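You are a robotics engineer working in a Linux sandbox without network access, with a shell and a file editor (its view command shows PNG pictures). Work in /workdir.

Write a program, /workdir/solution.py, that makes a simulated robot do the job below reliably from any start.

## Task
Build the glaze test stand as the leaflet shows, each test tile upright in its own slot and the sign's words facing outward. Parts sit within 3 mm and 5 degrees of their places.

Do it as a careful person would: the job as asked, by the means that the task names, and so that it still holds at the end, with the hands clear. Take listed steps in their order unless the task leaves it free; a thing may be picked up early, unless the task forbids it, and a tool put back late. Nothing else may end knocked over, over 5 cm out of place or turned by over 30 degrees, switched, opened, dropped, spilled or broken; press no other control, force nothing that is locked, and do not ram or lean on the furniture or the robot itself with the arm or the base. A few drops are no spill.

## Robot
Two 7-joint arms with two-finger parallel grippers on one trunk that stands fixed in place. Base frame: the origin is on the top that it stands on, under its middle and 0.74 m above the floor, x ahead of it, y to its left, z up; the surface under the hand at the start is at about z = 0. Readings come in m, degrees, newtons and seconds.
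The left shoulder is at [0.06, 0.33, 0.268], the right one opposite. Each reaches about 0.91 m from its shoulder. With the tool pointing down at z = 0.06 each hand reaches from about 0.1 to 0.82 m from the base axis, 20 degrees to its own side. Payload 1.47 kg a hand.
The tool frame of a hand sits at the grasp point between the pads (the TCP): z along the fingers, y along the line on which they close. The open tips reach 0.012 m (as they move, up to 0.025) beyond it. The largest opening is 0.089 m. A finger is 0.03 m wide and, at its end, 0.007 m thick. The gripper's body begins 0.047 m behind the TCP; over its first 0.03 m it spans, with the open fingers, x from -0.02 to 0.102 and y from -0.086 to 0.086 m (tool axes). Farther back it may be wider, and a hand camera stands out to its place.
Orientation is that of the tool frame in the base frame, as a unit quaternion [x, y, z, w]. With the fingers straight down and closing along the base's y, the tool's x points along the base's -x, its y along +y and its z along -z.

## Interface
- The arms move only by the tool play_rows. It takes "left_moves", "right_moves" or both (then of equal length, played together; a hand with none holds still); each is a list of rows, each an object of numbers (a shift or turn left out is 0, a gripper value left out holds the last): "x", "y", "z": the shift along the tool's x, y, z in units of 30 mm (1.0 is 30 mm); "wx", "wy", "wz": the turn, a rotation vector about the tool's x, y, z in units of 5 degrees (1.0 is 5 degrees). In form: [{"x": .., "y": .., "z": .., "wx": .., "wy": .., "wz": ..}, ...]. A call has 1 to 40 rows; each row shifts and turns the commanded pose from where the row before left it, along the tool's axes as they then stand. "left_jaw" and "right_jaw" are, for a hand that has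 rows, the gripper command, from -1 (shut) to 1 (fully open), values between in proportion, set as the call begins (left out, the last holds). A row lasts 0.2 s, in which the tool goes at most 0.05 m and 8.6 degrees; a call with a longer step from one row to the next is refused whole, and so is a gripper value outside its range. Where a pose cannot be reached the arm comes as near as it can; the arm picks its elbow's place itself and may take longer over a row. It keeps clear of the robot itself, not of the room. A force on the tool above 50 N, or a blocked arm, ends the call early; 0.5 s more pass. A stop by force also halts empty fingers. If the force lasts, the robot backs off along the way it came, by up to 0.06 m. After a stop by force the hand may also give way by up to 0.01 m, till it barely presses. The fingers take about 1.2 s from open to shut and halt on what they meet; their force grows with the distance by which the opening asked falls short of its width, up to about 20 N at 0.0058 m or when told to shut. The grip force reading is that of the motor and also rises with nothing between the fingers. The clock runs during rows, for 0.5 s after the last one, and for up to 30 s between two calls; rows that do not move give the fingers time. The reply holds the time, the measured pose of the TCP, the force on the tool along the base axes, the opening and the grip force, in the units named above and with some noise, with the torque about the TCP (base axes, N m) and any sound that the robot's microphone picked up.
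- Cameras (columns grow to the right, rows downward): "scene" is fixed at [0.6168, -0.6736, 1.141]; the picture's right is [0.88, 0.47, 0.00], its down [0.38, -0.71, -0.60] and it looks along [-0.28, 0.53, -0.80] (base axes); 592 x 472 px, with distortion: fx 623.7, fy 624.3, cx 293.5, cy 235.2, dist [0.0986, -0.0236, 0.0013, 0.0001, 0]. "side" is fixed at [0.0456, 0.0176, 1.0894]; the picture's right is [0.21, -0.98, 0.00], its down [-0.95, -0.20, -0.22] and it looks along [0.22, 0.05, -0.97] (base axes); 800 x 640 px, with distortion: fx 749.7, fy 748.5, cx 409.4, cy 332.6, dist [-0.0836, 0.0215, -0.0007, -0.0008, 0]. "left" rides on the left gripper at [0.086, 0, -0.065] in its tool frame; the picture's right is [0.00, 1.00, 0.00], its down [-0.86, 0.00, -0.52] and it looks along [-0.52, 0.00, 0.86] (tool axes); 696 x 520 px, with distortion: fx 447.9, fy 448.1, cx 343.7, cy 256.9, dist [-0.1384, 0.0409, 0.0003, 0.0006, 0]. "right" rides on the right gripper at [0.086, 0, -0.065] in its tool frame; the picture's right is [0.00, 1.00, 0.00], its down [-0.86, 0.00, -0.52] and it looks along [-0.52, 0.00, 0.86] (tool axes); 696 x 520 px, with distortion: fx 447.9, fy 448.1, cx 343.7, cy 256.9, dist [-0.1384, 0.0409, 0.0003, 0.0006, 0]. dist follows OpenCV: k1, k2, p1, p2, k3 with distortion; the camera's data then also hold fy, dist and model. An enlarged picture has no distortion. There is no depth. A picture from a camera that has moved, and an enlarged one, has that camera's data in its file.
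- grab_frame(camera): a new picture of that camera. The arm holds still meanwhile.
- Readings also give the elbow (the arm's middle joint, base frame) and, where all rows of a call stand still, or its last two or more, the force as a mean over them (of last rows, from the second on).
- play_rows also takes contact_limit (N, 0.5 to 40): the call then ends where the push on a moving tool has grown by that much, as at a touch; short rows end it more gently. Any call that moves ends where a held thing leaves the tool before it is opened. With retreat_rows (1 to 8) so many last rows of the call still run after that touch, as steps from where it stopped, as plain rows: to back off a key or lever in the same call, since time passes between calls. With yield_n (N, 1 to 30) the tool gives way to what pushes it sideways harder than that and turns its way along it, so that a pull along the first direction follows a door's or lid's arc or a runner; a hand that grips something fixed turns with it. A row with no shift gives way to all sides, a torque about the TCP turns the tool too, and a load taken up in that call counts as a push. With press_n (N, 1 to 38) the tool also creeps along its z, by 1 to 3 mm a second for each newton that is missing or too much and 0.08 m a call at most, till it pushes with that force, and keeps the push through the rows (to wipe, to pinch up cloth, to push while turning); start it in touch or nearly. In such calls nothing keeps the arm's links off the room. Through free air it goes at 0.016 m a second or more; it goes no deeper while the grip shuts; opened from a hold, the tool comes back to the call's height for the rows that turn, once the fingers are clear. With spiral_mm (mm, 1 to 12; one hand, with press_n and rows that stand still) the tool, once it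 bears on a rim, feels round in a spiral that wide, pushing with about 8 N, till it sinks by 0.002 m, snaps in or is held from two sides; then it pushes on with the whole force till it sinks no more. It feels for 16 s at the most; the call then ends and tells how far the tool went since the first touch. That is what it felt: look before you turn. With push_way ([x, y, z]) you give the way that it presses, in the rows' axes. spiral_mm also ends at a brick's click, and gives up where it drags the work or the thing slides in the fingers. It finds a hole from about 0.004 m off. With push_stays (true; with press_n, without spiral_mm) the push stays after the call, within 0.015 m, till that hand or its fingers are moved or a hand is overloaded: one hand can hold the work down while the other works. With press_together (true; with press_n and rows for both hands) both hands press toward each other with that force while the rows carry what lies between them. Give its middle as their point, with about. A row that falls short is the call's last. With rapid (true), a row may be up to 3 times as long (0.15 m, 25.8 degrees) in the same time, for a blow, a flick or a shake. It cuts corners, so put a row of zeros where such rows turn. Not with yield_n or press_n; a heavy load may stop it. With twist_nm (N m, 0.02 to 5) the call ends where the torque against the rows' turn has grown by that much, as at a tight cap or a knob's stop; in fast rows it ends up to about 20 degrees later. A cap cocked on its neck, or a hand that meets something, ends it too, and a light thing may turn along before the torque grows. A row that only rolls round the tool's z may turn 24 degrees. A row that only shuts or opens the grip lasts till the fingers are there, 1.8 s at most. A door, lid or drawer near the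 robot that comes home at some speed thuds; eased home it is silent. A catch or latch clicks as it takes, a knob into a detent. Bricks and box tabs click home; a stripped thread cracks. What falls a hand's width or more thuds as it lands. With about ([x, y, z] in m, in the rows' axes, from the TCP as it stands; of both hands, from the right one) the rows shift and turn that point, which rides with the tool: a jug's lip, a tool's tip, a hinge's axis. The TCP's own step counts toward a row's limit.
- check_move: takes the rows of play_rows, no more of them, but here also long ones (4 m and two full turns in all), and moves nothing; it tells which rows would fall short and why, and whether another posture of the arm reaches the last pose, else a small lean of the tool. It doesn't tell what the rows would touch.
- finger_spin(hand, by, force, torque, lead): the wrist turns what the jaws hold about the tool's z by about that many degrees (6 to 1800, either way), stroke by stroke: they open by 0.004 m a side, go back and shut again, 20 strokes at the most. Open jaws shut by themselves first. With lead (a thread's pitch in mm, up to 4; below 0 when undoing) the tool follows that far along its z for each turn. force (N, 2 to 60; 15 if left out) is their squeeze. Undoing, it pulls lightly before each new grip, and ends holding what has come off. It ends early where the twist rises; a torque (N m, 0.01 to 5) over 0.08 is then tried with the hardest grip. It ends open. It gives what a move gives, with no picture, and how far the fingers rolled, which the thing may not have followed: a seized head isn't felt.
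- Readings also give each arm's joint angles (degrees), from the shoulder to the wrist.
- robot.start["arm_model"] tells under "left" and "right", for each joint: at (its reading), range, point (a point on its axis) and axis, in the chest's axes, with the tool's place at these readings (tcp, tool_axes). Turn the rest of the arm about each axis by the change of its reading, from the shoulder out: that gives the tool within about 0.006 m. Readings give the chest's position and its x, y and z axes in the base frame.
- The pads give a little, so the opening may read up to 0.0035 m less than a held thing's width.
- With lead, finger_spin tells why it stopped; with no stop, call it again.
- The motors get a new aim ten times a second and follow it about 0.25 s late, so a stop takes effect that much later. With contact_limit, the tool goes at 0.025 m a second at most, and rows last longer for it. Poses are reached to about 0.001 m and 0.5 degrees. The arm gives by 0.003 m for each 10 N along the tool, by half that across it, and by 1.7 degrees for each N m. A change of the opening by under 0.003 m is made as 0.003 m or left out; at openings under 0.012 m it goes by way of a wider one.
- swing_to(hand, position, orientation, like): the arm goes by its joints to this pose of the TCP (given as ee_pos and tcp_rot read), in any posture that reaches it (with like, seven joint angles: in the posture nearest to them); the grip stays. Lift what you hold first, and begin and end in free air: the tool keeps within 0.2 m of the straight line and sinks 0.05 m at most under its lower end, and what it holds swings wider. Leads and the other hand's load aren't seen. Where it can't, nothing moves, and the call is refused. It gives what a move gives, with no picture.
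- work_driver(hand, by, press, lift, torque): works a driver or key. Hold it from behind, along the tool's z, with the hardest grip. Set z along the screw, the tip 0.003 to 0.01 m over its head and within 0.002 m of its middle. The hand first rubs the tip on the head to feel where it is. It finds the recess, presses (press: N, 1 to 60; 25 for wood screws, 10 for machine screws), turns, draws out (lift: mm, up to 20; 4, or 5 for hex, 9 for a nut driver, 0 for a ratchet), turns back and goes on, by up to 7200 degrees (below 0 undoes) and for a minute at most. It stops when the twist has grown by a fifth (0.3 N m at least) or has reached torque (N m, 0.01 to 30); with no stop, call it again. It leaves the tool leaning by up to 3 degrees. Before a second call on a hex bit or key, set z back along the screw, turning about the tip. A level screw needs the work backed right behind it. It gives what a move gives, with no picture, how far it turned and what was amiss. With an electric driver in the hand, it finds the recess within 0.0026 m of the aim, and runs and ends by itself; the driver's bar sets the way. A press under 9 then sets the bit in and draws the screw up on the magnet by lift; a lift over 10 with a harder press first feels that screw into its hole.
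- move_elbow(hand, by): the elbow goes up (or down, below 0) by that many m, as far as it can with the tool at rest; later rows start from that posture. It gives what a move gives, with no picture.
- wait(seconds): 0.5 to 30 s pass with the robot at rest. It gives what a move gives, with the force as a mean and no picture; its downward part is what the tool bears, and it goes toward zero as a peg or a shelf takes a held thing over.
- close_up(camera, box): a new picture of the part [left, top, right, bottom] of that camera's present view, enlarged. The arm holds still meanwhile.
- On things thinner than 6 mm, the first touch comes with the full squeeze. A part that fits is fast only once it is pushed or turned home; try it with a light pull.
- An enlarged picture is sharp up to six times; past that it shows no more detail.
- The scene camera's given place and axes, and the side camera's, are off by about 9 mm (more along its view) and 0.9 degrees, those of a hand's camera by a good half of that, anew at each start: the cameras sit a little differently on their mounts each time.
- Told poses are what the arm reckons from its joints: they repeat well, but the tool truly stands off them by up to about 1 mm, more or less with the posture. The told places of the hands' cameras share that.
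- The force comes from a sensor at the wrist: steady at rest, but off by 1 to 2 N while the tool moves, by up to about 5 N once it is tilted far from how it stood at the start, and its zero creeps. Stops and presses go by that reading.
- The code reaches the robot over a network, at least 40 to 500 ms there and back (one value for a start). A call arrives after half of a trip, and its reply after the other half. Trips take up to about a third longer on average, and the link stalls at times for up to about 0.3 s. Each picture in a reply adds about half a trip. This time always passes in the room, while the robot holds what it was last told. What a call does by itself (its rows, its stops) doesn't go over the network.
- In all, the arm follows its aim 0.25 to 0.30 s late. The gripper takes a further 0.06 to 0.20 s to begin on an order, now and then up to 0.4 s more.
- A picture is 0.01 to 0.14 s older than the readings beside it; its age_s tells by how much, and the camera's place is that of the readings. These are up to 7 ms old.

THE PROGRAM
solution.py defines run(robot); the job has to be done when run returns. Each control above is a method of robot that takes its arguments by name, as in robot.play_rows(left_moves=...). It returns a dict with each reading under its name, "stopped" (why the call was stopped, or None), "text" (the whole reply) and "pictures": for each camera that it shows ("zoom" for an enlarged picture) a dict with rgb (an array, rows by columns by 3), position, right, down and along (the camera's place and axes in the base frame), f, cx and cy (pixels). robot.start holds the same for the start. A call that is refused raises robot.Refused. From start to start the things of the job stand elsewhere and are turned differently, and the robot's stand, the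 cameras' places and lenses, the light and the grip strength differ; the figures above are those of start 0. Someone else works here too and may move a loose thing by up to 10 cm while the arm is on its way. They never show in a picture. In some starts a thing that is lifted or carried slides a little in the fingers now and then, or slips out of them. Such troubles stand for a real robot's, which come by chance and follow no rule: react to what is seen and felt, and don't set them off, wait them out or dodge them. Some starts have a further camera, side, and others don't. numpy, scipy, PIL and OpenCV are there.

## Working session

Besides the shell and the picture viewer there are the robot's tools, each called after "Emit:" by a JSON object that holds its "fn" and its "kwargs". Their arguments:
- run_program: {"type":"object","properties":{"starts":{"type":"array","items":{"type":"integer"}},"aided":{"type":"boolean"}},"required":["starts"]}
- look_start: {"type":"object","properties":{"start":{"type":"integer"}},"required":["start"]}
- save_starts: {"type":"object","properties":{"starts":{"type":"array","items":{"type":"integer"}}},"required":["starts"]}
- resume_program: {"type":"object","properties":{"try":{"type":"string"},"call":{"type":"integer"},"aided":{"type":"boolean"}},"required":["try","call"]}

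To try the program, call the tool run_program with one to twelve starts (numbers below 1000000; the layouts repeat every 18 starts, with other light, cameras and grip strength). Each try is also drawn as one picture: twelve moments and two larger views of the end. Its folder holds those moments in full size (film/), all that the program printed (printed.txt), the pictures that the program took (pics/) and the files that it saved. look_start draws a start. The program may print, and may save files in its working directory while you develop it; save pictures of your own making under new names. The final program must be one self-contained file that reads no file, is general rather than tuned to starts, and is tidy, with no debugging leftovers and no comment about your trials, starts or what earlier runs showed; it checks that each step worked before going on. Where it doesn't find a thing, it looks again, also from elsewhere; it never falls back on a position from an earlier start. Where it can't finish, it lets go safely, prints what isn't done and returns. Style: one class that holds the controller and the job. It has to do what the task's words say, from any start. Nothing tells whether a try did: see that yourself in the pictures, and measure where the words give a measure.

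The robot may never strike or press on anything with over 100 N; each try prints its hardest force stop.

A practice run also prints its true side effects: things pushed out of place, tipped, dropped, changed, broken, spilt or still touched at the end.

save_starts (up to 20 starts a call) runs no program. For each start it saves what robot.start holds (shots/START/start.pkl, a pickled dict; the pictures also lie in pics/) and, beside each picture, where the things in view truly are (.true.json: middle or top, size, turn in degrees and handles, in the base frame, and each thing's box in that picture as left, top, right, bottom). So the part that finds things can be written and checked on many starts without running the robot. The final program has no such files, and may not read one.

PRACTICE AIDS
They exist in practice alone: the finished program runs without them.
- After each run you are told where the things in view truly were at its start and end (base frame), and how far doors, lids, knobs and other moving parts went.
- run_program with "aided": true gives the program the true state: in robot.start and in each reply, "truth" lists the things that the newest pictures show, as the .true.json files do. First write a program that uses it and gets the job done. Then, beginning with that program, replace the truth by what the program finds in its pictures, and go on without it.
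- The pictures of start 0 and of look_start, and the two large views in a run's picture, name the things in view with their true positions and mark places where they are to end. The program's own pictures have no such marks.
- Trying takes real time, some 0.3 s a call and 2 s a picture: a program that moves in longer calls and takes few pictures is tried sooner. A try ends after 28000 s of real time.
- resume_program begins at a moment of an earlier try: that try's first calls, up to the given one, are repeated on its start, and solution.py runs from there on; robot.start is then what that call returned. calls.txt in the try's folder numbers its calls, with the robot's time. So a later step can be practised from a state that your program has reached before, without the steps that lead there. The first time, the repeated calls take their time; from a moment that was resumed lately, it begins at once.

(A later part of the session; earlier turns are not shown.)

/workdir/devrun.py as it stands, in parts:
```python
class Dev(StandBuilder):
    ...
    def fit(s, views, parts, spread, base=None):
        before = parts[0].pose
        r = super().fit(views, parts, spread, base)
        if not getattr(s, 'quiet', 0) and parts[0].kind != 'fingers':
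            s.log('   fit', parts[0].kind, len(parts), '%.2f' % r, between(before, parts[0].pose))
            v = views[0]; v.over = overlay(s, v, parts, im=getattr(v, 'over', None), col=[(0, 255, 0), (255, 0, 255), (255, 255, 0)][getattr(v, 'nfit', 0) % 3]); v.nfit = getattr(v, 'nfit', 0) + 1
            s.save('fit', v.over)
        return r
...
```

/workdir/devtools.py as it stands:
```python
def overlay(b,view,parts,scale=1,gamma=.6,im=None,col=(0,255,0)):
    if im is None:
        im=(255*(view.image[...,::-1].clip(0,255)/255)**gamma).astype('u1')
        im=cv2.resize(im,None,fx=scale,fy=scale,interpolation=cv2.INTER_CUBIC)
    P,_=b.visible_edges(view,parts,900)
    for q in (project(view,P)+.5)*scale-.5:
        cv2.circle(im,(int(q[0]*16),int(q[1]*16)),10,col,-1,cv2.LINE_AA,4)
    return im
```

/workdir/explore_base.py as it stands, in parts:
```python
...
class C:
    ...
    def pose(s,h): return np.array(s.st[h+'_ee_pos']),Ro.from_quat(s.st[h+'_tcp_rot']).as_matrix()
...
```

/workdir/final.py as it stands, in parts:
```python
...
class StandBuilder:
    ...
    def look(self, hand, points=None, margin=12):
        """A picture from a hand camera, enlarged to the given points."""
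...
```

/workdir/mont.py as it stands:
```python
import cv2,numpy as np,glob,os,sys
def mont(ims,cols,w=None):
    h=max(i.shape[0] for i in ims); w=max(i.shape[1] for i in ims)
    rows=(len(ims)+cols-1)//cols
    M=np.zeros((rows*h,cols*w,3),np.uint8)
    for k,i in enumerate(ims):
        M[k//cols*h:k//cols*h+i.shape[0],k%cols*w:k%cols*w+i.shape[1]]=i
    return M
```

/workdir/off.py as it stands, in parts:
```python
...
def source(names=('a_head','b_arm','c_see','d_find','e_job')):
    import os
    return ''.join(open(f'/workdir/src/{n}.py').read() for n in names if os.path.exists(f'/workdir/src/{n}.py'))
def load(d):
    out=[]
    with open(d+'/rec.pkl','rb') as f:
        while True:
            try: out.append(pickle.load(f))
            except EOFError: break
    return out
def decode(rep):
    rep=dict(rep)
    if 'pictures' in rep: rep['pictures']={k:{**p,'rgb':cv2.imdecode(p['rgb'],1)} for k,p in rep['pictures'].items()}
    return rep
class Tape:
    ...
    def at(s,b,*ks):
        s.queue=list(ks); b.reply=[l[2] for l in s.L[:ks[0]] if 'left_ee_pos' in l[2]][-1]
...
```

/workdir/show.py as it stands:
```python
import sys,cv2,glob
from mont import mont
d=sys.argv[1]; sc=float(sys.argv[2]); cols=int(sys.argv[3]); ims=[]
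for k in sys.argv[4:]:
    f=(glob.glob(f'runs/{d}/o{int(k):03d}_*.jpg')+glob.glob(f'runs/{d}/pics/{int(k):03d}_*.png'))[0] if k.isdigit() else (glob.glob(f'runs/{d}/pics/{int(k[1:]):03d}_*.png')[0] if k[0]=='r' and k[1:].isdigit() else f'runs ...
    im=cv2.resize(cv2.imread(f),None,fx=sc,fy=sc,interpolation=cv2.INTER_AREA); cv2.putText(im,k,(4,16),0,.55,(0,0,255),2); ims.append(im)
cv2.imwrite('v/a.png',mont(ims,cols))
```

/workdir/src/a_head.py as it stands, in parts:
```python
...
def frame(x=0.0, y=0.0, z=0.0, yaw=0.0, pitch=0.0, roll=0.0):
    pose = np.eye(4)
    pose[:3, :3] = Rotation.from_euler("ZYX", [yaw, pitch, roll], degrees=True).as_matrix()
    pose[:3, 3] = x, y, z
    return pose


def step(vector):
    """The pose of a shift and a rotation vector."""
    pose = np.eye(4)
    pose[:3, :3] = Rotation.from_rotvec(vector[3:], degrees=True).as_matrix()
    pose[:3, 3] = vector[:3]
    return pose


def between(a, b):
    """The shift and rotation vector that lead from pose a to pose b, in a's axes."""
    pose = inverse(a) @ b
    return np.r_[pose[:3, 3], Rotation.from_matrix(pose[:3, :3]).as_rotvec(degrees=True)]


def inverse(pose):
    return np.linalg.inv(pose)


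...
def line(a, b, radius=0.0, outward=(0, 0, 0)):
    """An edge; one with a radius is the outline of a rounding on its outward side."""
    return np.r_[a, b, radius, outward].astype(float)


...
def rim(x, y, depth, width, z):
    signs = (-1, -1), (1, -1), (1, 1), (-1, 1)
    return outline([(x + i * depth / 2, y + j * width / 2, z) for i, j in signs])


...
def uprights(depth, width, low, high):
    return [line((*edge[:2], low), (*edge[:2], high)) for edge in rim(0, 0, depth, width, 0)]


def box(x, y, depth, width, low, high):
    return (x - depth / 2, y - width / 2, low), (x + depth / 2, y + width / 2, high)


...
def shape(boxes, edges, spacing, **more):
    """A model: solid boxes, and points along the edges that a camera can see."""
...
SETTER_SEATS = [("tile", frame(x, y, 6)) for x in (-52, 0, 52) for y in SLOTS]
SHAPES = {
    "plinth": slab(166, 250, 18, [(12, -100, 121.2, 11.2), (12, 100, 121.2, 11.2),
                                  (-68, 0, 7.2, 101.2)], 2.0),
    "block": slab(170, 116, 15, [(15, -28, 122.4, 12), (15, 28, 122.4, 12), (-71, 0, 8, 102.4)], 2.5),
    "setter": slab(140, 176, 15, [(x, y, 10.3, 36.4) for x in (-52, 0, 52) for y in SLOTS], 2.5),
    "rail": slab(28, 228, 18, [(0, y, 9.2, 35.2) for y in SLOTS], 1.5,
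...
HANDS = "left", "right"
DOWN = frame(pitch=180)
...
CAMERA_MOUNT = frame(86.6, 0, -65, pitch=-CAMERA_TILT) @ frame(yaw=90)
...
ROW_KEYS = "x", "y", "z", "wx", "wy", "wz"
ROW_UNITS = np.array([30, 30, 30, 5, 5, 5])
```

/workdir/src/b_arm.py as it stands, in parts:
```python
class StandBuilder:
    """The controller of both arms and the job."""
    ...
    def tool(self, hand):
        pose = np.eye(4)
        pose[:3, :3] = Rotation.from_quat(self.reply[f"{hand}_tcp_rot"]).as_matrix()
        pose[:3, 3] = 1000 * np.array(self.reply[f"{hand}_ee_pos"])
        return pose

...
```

```bash
cd /workdir; python3 show.py 010_start0 1 3 146 148 204; cat > t_cmd.py <<'E'
from off import *
exec(source())
t=Tape(sys.argv[1]); b=StandBuilder(t); hand=sys.argv[2]; lo,hi=map(int,sys.argv[3:5]); cmd=None
for k,(n,kw,r) in enumerate(t.L):
    if k<lo or k>hi or n!='play_rows' or hand+'_moves' not in kw: continue
    b.reply=r; T=b.tool(hand)
    if t.L[k+1][0]=='close_up':
        p=t.L[k+1][2]['pictures']['zoom']; C=np.eye(4); C[:3,:3]=Rotation.from_matrix(np.stack([p[q] for q in('right','down','along')],1)).as_matrix(); C[:3,3]=p['position']*1e3; T=C@inverse(CAMERA_MOUNT)
    if cmd is None: cmd=T; T0=T; continue
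    for row in kw[hand+'_moves']: cmd=cmd@step(np.array([row.get(q,0) for q in ROW_KEYS])*ROW_UNITS)
    print(k,len(kw[hand+'_moves']),'cmd',between(T0,cmd),'told',between(T0,T),'d',between(cmd,T)[:3])
E
python3 t_cmd.py runs/010_start0 left 42 53;python3 t_cmd.py runs/010_start0 left 65 74; python3 t_cmd.py runs/010_start0 right 143 164; python3 t_cmd.py runs/010_start0 right 176 197
```

```text
44 5 cmd [-1.92 -0.8  21.51 -0.5   0.54  0.09] told [-2.16 -0.83 21.88 -0.7   0.32 -0.01] d [-0.24 -0.04  0.37]
46 6 cmd [-1.8  -0.66 21.78 -0.45  0.74  0.19] told [-2.37 -0.73 22.18 -0.5   0.65 -0.02] d [-0.57 -0.08  0.39]
48 6 cmd [-1.64 -0.76 21.54 -0.38  0.73  0.3 ] told [-2.46 -0.81 21.57 -0.43  0.58 -0.02] d [-0.82 -0.05  0.02]
50 6 cmd [-1.54 -0.85 21.59 -0.37  0.77  0.39] told [-1.76 -1.11 21.96 -0.44  0.57  0.51] d [-0.23 -0.26  0.37]
52 6 cmd [-1.61 -0.36 21.47 -0.32  0.81  0.28] told [-1.95 -0.32 21.21 -0.48  0.67  0.29] d [-0.33  0.04 -0.27]
67 5 cmd [-0.79  0.86 22.99 -0.31  0.35  0.32] told [-0.79  0.54 22.82 -0.38  0.08  0.5 ] d [ 0.   -0.31 -0.18]
69 6 cmd [-0.98  0.48 23.18 -0.19  0.45  0.3 ] told [ 0.23  0.08 22.77 -0.19  0.44  0.54] d [ 1.21 -0.41 -0.4 ]
71 6 cmd [-0.84  1.03 23.17 -0.17  0.44  0.25] told [-0.72  0.82 22.7  -0.19  0.4   0.25] d [ 0.12 -0.21 -0.47]
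73 6 cmd [-0.83  0.94 23.24 -0.09  0.46  0.32] told [-0.32  1.43 22.97  0.13  0.31  0.52] d [ 0.51  0.49 -0.27]
145 5 cmd [ 2.51  0.67 22.03 -0.   -2.54 -0.14] told [ 1.94  0.36 21.89  0.18 -2.06 -0.31] d [-0.57 -0.31 -0.11]
147 6 cmd [ 2.17  0.87 22.8  -0.1  -2.68 -0.1 ] told [ 1.33  0.44 22.27  0.02 -2.27 -0.25] d [-0.86 -0.43 -0.49]
149 6 cmd [ 0.78  0.85 23.94 -0.11 -0.44  0.29] told [ 0.51  0.14 23.53 -0.24 -0.17 -0.04] d [-0.28 -0.7  -0.41]
151 6 cmd [ 1.53  1.09 23.93  0.04 -1.93  0.19] told [ 1.48  0.66 23.02  0.07 -1.67 -0.1 ] d [-0.08 -0.43 -0.91]
153 6 cmd [ 2.36  1.13 23.36  0.02 -2.79  0.2 ] told [ 2.57  0.94 22.46  0.27 -2.33 -0.1 ] d [ 0.16 -0.19 -0.91]
155 6 cmd [ 2.09  1.07 23.71 -0.02 -2.91  0.27] told [ 1.71  1.16 22.59  0.01 -2.77 -0.13] d [-0.43  0.09 -1.1 ]
157 6 cmd [ 0.4   0.72 24.92 -0.07 -0.44  0.22] told [-0.07  0.21 24.55  0.02 -0.16 -0.01] d [-0.47 -0.51 -0.37]
159 6 cmd [ 2.74  0.98 23.63  0.18 -3.54  0.11] told [ 2.6   0.64 22.67  0.29 -3.46 -0.06] d [-0.2  -0.35 -0.94]
161 5 cmd [ 0.6   0.93 24.73  0.08 -0.37  0.3 ] told [ 0.72  0.8  23.73  0.12 -0.17 -0.09] d [ 0.11 -0.13 -1.  ]
163 6 cmd [ 2.8   1.54 24.04  0.28 -3.52  0.18] told [ 2.82  1.67 22.96  0.33 -3.35 -0.24] d [-0.05  0.13 -1.08]
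178 5 cmd [ 0.7  -0.74 19.37 -0.21 -1.82  0.03] told [ 0.84 -1.15 18.88 -0.34 -1.56  0.08] d [ 0.13 -0.41 -0.5 ]
180 6 cmd [ 0.48 -0.71 19.5   0.03 -1.98  0.04] told [ 0.37 -0.61 18.48  0.04 -1.82  0.1 ] d [-0.15  0.1  -1.01]
182 6 cmd [ 0.87 -0.65 19.2  -0.09 -2.15 -0.01] told [ 0.64 -1.4  18.64 -0.18 -2.22 -0.21] d [-0.26 -0.75 -0.55]
184 6 cmd [ 0.94 -0.58 19.25 -0.16 -2.11  0.06] told [ 0.68 -1.37 18.9  -0.14 -2.18  0.07] d [-0.27 -0.78 -0.34]
186 6 cmd [ 1.02 -0.48 19.15 -0.18 -2.02  0.03] told [ 0.58 -0.94 18.22 -0.01 -1.98  0.03] d [-0.46 -0.46 -0.91]
188 6 cmd [ 1.6  -0.53 18.98 -0.35 -2.25 -0.04] told [ 1.34 -1.18 18.63 -0.14 -2.22  0.14] d [-0.27 -0.64 -0.34]
190 6 cmd [ 1.49 -0.73 18.5  -0.51 -2.72 -0.08] told [ 1.53 -1.22 17.92 -0.48 -2.8   0.02] d [ 0.02 -0.48 -0.59]
192 6 cmd [-0.17 -1.05 19.83 -0.59 -0.09 -0.1 ] told [-0.21 -2.11 18.69 -0.62  0.06 -0.06] d [-0.04 -1.04 -1.15]
194 6 cmd [ 0.63 -1.11 19.73 -0.58 -1.6  -0.12] told [ 0.64 -2.06 19.32 -0.52 -1.47  0.08] d [ 0.   -0.95 -0.43]
196 6 cmd [ 1.21 -0.52 19.06 -0.59 -2.47 -0.23] told [ 1.31 -1.09 18.25 -0.41 -2.33 -0.37] d [ 0.07 -0.57 -0.82]
```

View /workdir/v/a.png

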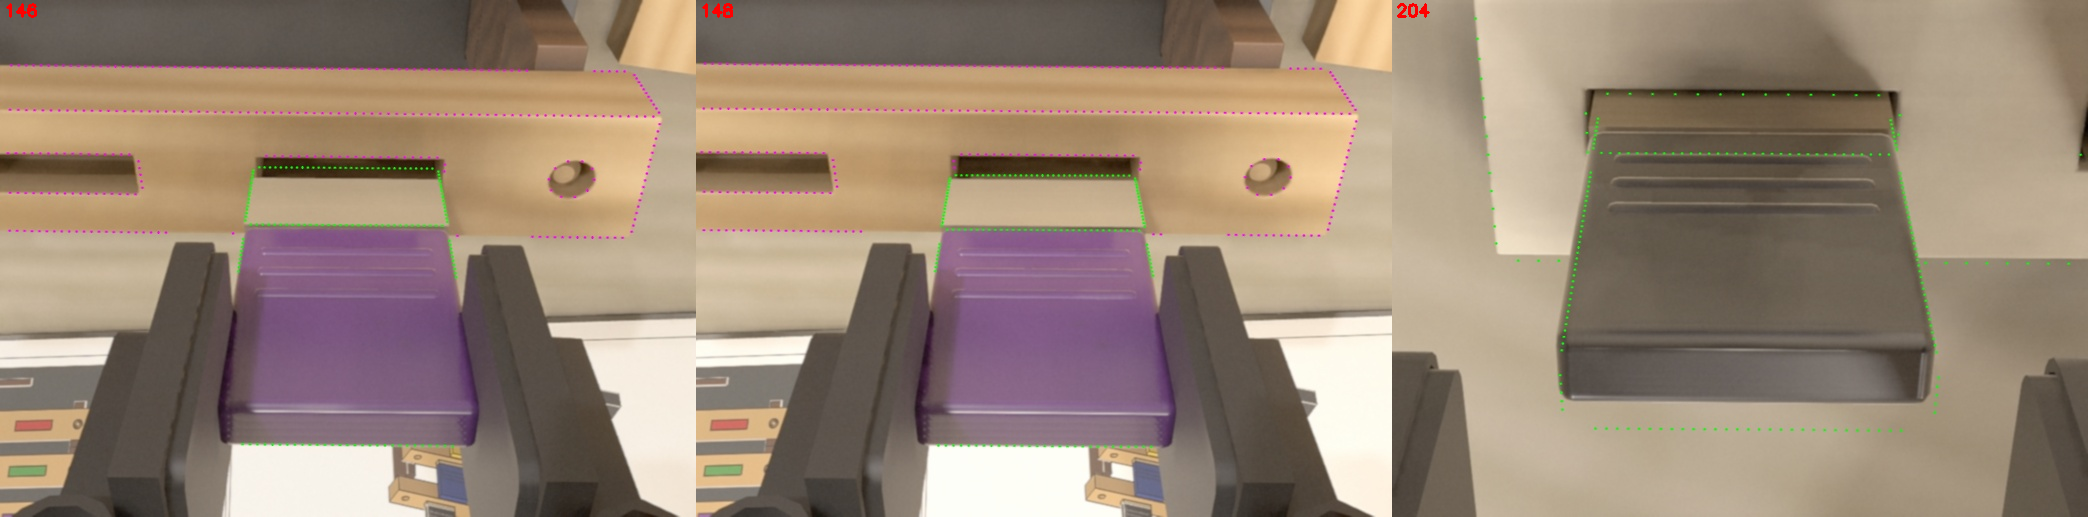

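```bash
cd /workdir; cat > t_m.py <<'E'
from off import *
exec(source())
for d in('runs/010_start0','runs/008_start21','runs/008_start22'):
  t=Tape(d); b=StandBuilder(t); D={h:[] for h in HANDS}
  for k in t.pics:
    h=t.L[k][1]['camera']; t.at(b,k); v=b.look(h); D[h].append(between(b.tool(h),v.tool))
  for h in HANDS: print(h,np.mean(D[h],0),np.std(D[h],0)); 
E
python3 t_m.py; python3 - <<'E'
import cv2
from mont import mont
import glob
a=cv2.imread(glob.glob('/workdir/runs/010_start0/pics/148_*.png')[0]); b=cv2.imread(glob.glob('/workdir/runs/010_start0/pics/181_*.png')[0]); c=cv2.imread(glob.glob('/workdir/runs/010_start0/pics/171_*.png')[0])
cv2.imwrite('/workdir/v/a.png',mont([cv2.resize(a[140:300,220:480],None,fx=3,fy=3,interpolation=cv2.INTER_CUBIC),cv2.resize(b[120:280,220:480],None,fx=3,fy=3,interpolation=cv2.INTER_CUBIC),cv2.resize(c[60:220,170:430],None,fx=3,fy=3,interpolation=cv2.INTER_CUBIC),cv2.resize(c[280:440,150:410],None,fx=3,fy=3,interpolation=cv2.INTER_CUBIC)],2))
E
```

```text
left [-0.54 -0.19 -0.09 -0.03  0.    0.07] [0.21 0.33 0.15 0.04 0.04 0.04]
right [-0.22 -0.25  0.05  0.01 -0.01  0.05] [0.5  0.43 0.2  0.06 0.05 0.05]
left [-0.34 -0.23 -0.11  0.01 -0.04 -0.01] [0.18 0.28 0.22 0.05 0.04 0.02]
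right [-0.35 -0.1   0.24  0.04 -0.01  0.01] [0.3  0.16 0.17 0.04 0.04 0.03]
left [-0.28  0.42 -0.19 -0.    0.03 -0.08] [0.34 0.55 0.15 0.1  0.05 0.03]
right [-0.26  0.44  0.17 -0.03 -0.03 -0.03] [0.59 0.53 0.14 0.08 0.06 0.06]Traceback (most recent call last):
  File "<stdin>", line 4, in <module>
IndexError: list index out of range
```

View /workdir/v/a.png

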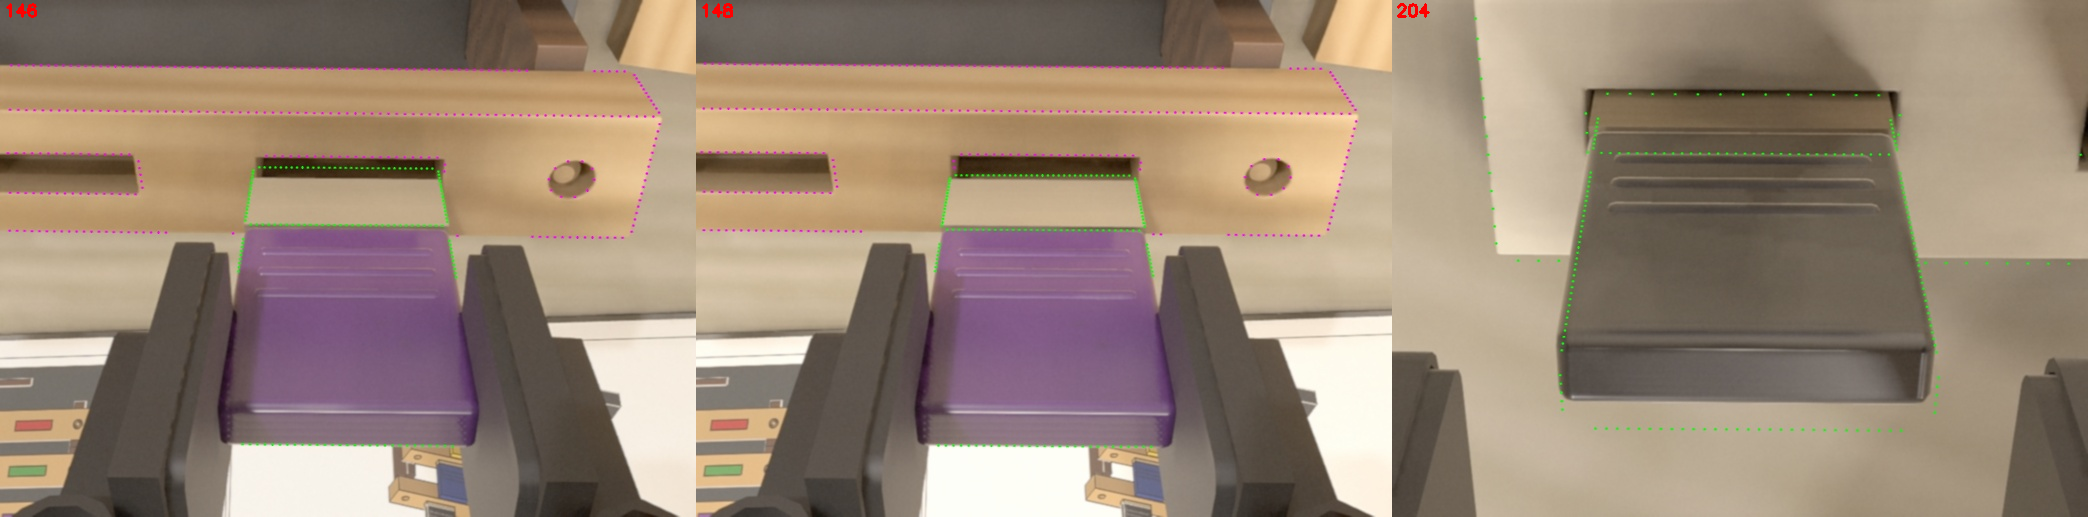

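```bash
cd /workdir; python3 - <<'E'
from off import *
t=Tape('runs/010_start0')
g=lambda k:decode(t.L[k][2])['pictures']['zoom']['rgb'][...,::-1]
a,b,c=g(148),g(181),g(171)
R=lambda i:cv2.resize(i,None,fx=2.5,fy=2.5,interpolation=cv2.INTER_CUBIC)
cv2.imwrite('v/a.png',mont([R(a[140:310,220:480]),R(b[130:300,220:480]),R(c[50:220,130:390]),R(c[280:450,130:390])],2))
E
sed -i 's#^    f=(glob.*#    f=glob.glob(f"runs/{d}/o{int(k):03d}_*.jpg")[0] if k.isdigit() else f"runs/{d}/{k}"#' show.py
python3 - <<'E'
s=open('/workdir/show.py').read()
s=s.replace("im=cv2.resize(cv2.imread(f)","im=cv2.resize(raw(int(k[1:])) if k[0]=='r' and k[1:].isdigit() else cv2.imread(f)")
s=s.replace("for k in sys","from off import *\nL=None\ndef raw(k):\n    global L\n    L=L or load('runs/'+d); return decode(L[k][2])['pictures']['zoom']['rgb'][...,::-1].copy()\nfor k in sys")
open('/workdir/show.py','w').write(s)
E
```

```text
(no output)
```

View /workdir/v/a.png

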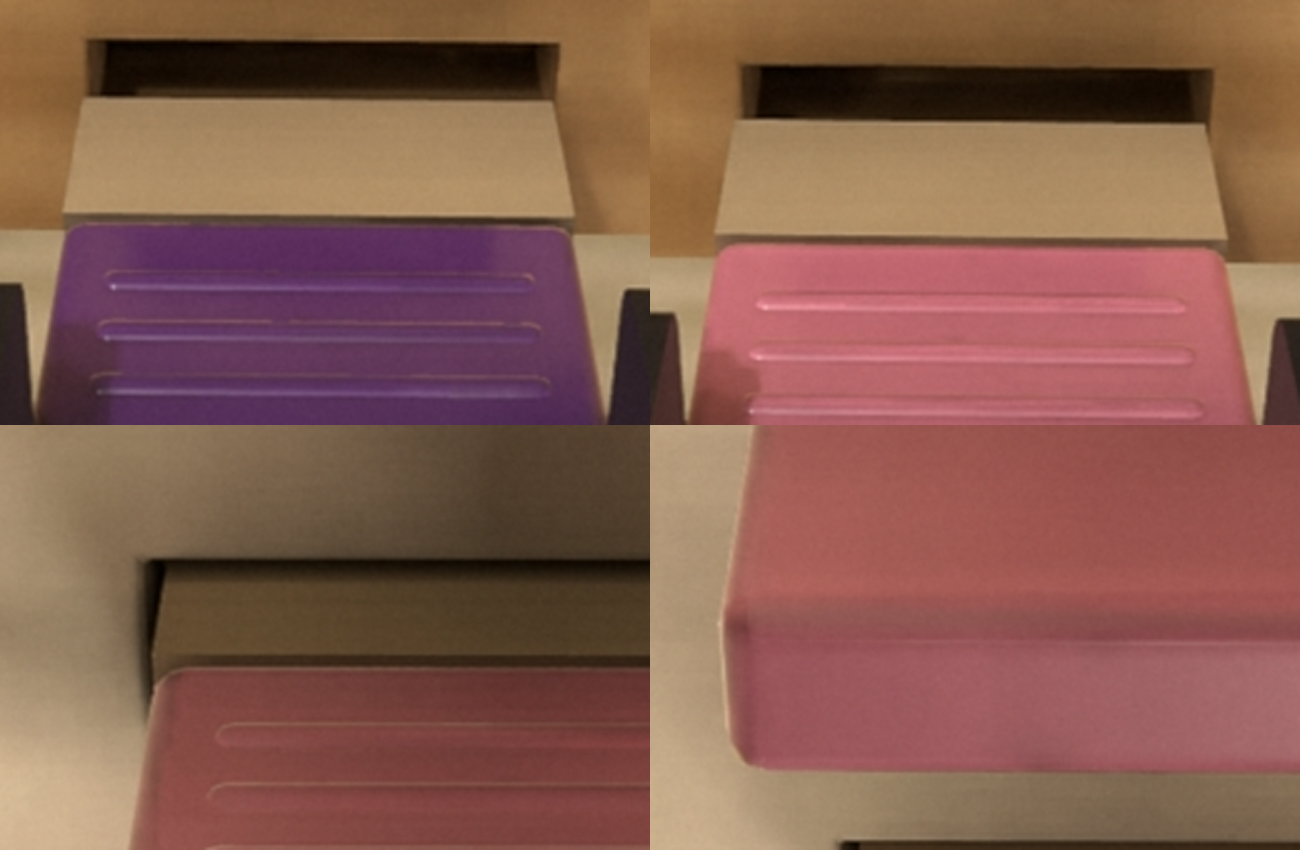

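```bash
cd /workdir; cat > t_tile.py <<'E'
from off import *
exec(source()); exec(open('devtools.py').read())
def mk(zf,r,H=55,w=17,th=4):
    e = rim(0, 0, 8, 34, 0) + uprights(8, 34, 0, zf) + rim(0, 0, 8, 34, zf)
    x,y=th-r,w-r
    for i, j in itertools.product((-1, 1), repeat=2):
        e.append(line((x * i, y * j, zf+2), (x * i, y * j, H-2), r, (i, j, 0)))
    for i in (-1, 1):
        for z,s in((H-r,1),(zf+r,-1)):
            e.append(line((x * i, -15, z), (x * i, 15, z), r, (i, 0, s)))
            e.append(line((-2.5, y * i, z), (2.5, y * i, z), r, (0, i, s)))
    return shape([box(0, 0, 8, 34, 0, zf),box(0,0,8,34,zf+r,H)], e, 1.0)
t=Tape('runs/010_start0'); b=StandBuilder(t)
b.mount['right']=CAMERA_MOUNT@step(np.array([-1.85,3.5,.97,.1,-.21,-.49]))
gb=gripper_boxes
def V(k):
    t.at(b,k); return b.look('right')
held=[V(k) for k in(144,148,156,177,181,191)]
grip=inverse(frame(0,0,59.36)@DOWN)
S=[]
for k,seat in((136,7),(138,7),(169,5),(171,5),(202,0),(204,0)):
    v=V(k); se=Record(kind='setter',pose=frame(385.1,-230,0,25),known=True,hand=None)
    b.parts=[se]+[Record(kind='tile',pose=se.pose@s,known=True,hand=None) for i,(_,s) in enumerate(SETTER_SEATS)]
    s=b.fit([v],[se],(1,1,.0,0,0,.3)); S.append((v,se.pose@SETTER_SEATS[seat][1])); print(k,'%.2f'%s,se.pose[:3,3])
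b.parts=[]
for zf in(15,15.5,16,16.5):
  for r in(1,1.2,1.5):
    SHAPES['tile']=mk(zf,r); o=[];d=[];o2=[];d2=[]
    for v in held:
        p=Record(kind='tile',pose=v.tool@grip); o.append(b.fit([v],[p],(1,.3,1,.2,1,.3),v.tool)); d.append(between(v.tool@grip,p.pose))
    for v,P in S:
        p=Record(kind='tile',pose=P); o2.append(b.fit([v],[p],(1,1,1,0,0,.5))); d2.append(between(P,p.pose))
    print(zf,r,'%.3f'%np.mean(o),np.mean(d,0)[[0,2,4]],np.std(d,0)[[0,2,4]],'| %.3f'%np.mean(o2),np.array(d2)[:,2])
E
python3 t_tile.py
```

```text
136 0.85 [ 385.17 -230.05    0.  ]
138 0.87 [ 385.25 -230.01    0.  ]
169 0.81 [ 385.35 -230.34    0.  ]
171 0.98 [ 385.41 -230.16    0.  ]
202 0.89 [ 385.1  -230.07    0.  ]
204 0.88 [ 385.39 -230.16    0.  ]
15 1 0.723 [ 1.7  -1.51 -1.04] [0.12 0.47 0.36] | 0.588 [-3.12 -0.83 -2.3  -0.49  0.77 -1.05]
15 1.2 0.774 [ 1.51 -1.23 -1.07] [0.11 0.49 0.37] | 0.603 [-2.68 -0.6  -2.27 -0.22  0.91 -0.79]
15 1.5 0.818 [ 1.   -0.45 -1.34] [0.3  0.55 0.4 ] | 0.645 [-1.99 -0.17 -1.74  0.18 -3.14 -0.39]
15.5 1 0.759 [ 0.72 -0.06 -1.94] [0.42 0.22 0.16] | 0.588 [-2.75 -1.57 -2.82 -0.94  0.42 -1.51]
15.5 1.2 0.795 [ 0.42  0.38 -2.06] [0.42 0.26 0.19] | 0.610 [-2.34 -1.66 -2.24 -1.16  0.61 -1.26]
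15.5 1.5 0.805 [ 0.02  0.95 -2.19] [0.37 0.09 0.05] | 0.655 [-1.91 -0.54 -1.61 -0.27  0.89 -0.78]
16 1 0.719 [ 0.57 -0.59 -1.03] [0.67 0.79 0.94] | 0.642 [-2.33 -1.7  -2.88 -1.36  0.11 -2.01]
16 1.2 0.740 [ 0.3  -0.43 -0.81] [0.7  0.65 0.76] | 0.662 [-2.32 -1.27 -2.42 -0.99  0.35 -1.58]
16 1.5 0.788 [-0.12 -0.37 -0.21] [0.42 0.25 0.27] | 0.655 [-1.84 -0.89 -1.79 -0.63  0.61 -1.12]
16.5 1 0.713 [-0.06 -0.41 -0.6 ] [0.33 0.63 0.94] | 0.612 [-2.18 -1.9  -2.65 -1.09 -0.19 -2.23]
16.5 1.2 0.728 [-0.32 -0.48 -0.1 ] [0.36 0.51 0.62] | 0.624 [-2.19 -1.93 -2.27 -1.64  0.   -1.73]
16.5 1.5 0.717 [-0.55 -0.35  0.2 ] [0.4  0.5  0.69] | 0.641 [-1.62 -1.39 -1.68 -1.01  0.34 -1.57]
```

```bash
cd /workdir; python3 - <<'E'
s=open('t_tile.py').read()
s=s[:s.index('for zf in(15')]+'''
def ev(x,show=False):
    SHAPES['tile']=mk(*x); o=[];d=[];o2=[];d2=[];ims=[]
    for v in held[1::2]:
        p=Record(kind='tile',pose=v.tool@grip); b.random=np.random.default_rng(0); o.append(b.fit([v],[p],(1,.3,1,.2,.7,.3),v.tool)); d.append(between(v.tool@grip,p.pose))
        if show: ims.append(overlay(b,v,[p]))
    for v,P in S[1::2]+S[:1]:
        p=Record(kind='tile',pose=P); b.random=np.random.default_rng(0); o2.append(b.fit([v],[p],(.5,.5,.15,0,0,.5))); d2.append(between(P,p.pose))
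        if show: ims.append(overlay(b,v,[p]))
    if show: print(np.array(o),np.array(o2)); print(np.array(d)); print(np.array(d2)); cv2.imwrite('v/a.png',mont([ims[k] for k in(0,4,5)],3))
    return np.mean(o+o2)
x=np.array([15.5,1.5,55,17,4.]); best=ev(x)
for st in(.4,.2,.1):
    for rep in range(2):
        for i in range(5):
            for s_ in(1,-1):
                while True:
                    y=x.copy(); y[i]+=s_*st; e=ev(y)
                    if e>best+1e-3: best,x=e,y
                    else: break
    print(st,x,best)
ev(x,True)
'''
open('t_tile2.py','w').write(s)
E
python3 t_tile2.py | tail -n +7
```

```text
0.4 [15.1  1.5 54.6 17.   4. ] 0.7314687398025532
0.2 [15.1  1.5 54.6 16.8  4. ] 0.7475244970064995
0.1 [15.1  1.4 54.5 16.9  4. ] 0.7571339700514844
[0.88 0.84 0.9 ] [0.68 0.65 0.68 0.66]
[[ 0.51  0.12  0.81  0.02 -1.59  0.11]
 [-0.3   0.08  1.02  0.04 -1.68 -0.04]
 [-0.32  0.07  1.06  0.07 -1.68 -0.01]]
[[-0.39  0.02  0.38  0.    0.   -0.04]
 [-0.25 -0.11  0.53  0.    0.   -0.07]
 [-0.43  0.19  0.21  0.    0.   -0.12]
 [-0.12 -0.02 -0.16  0.    0.   -0.21]]
```

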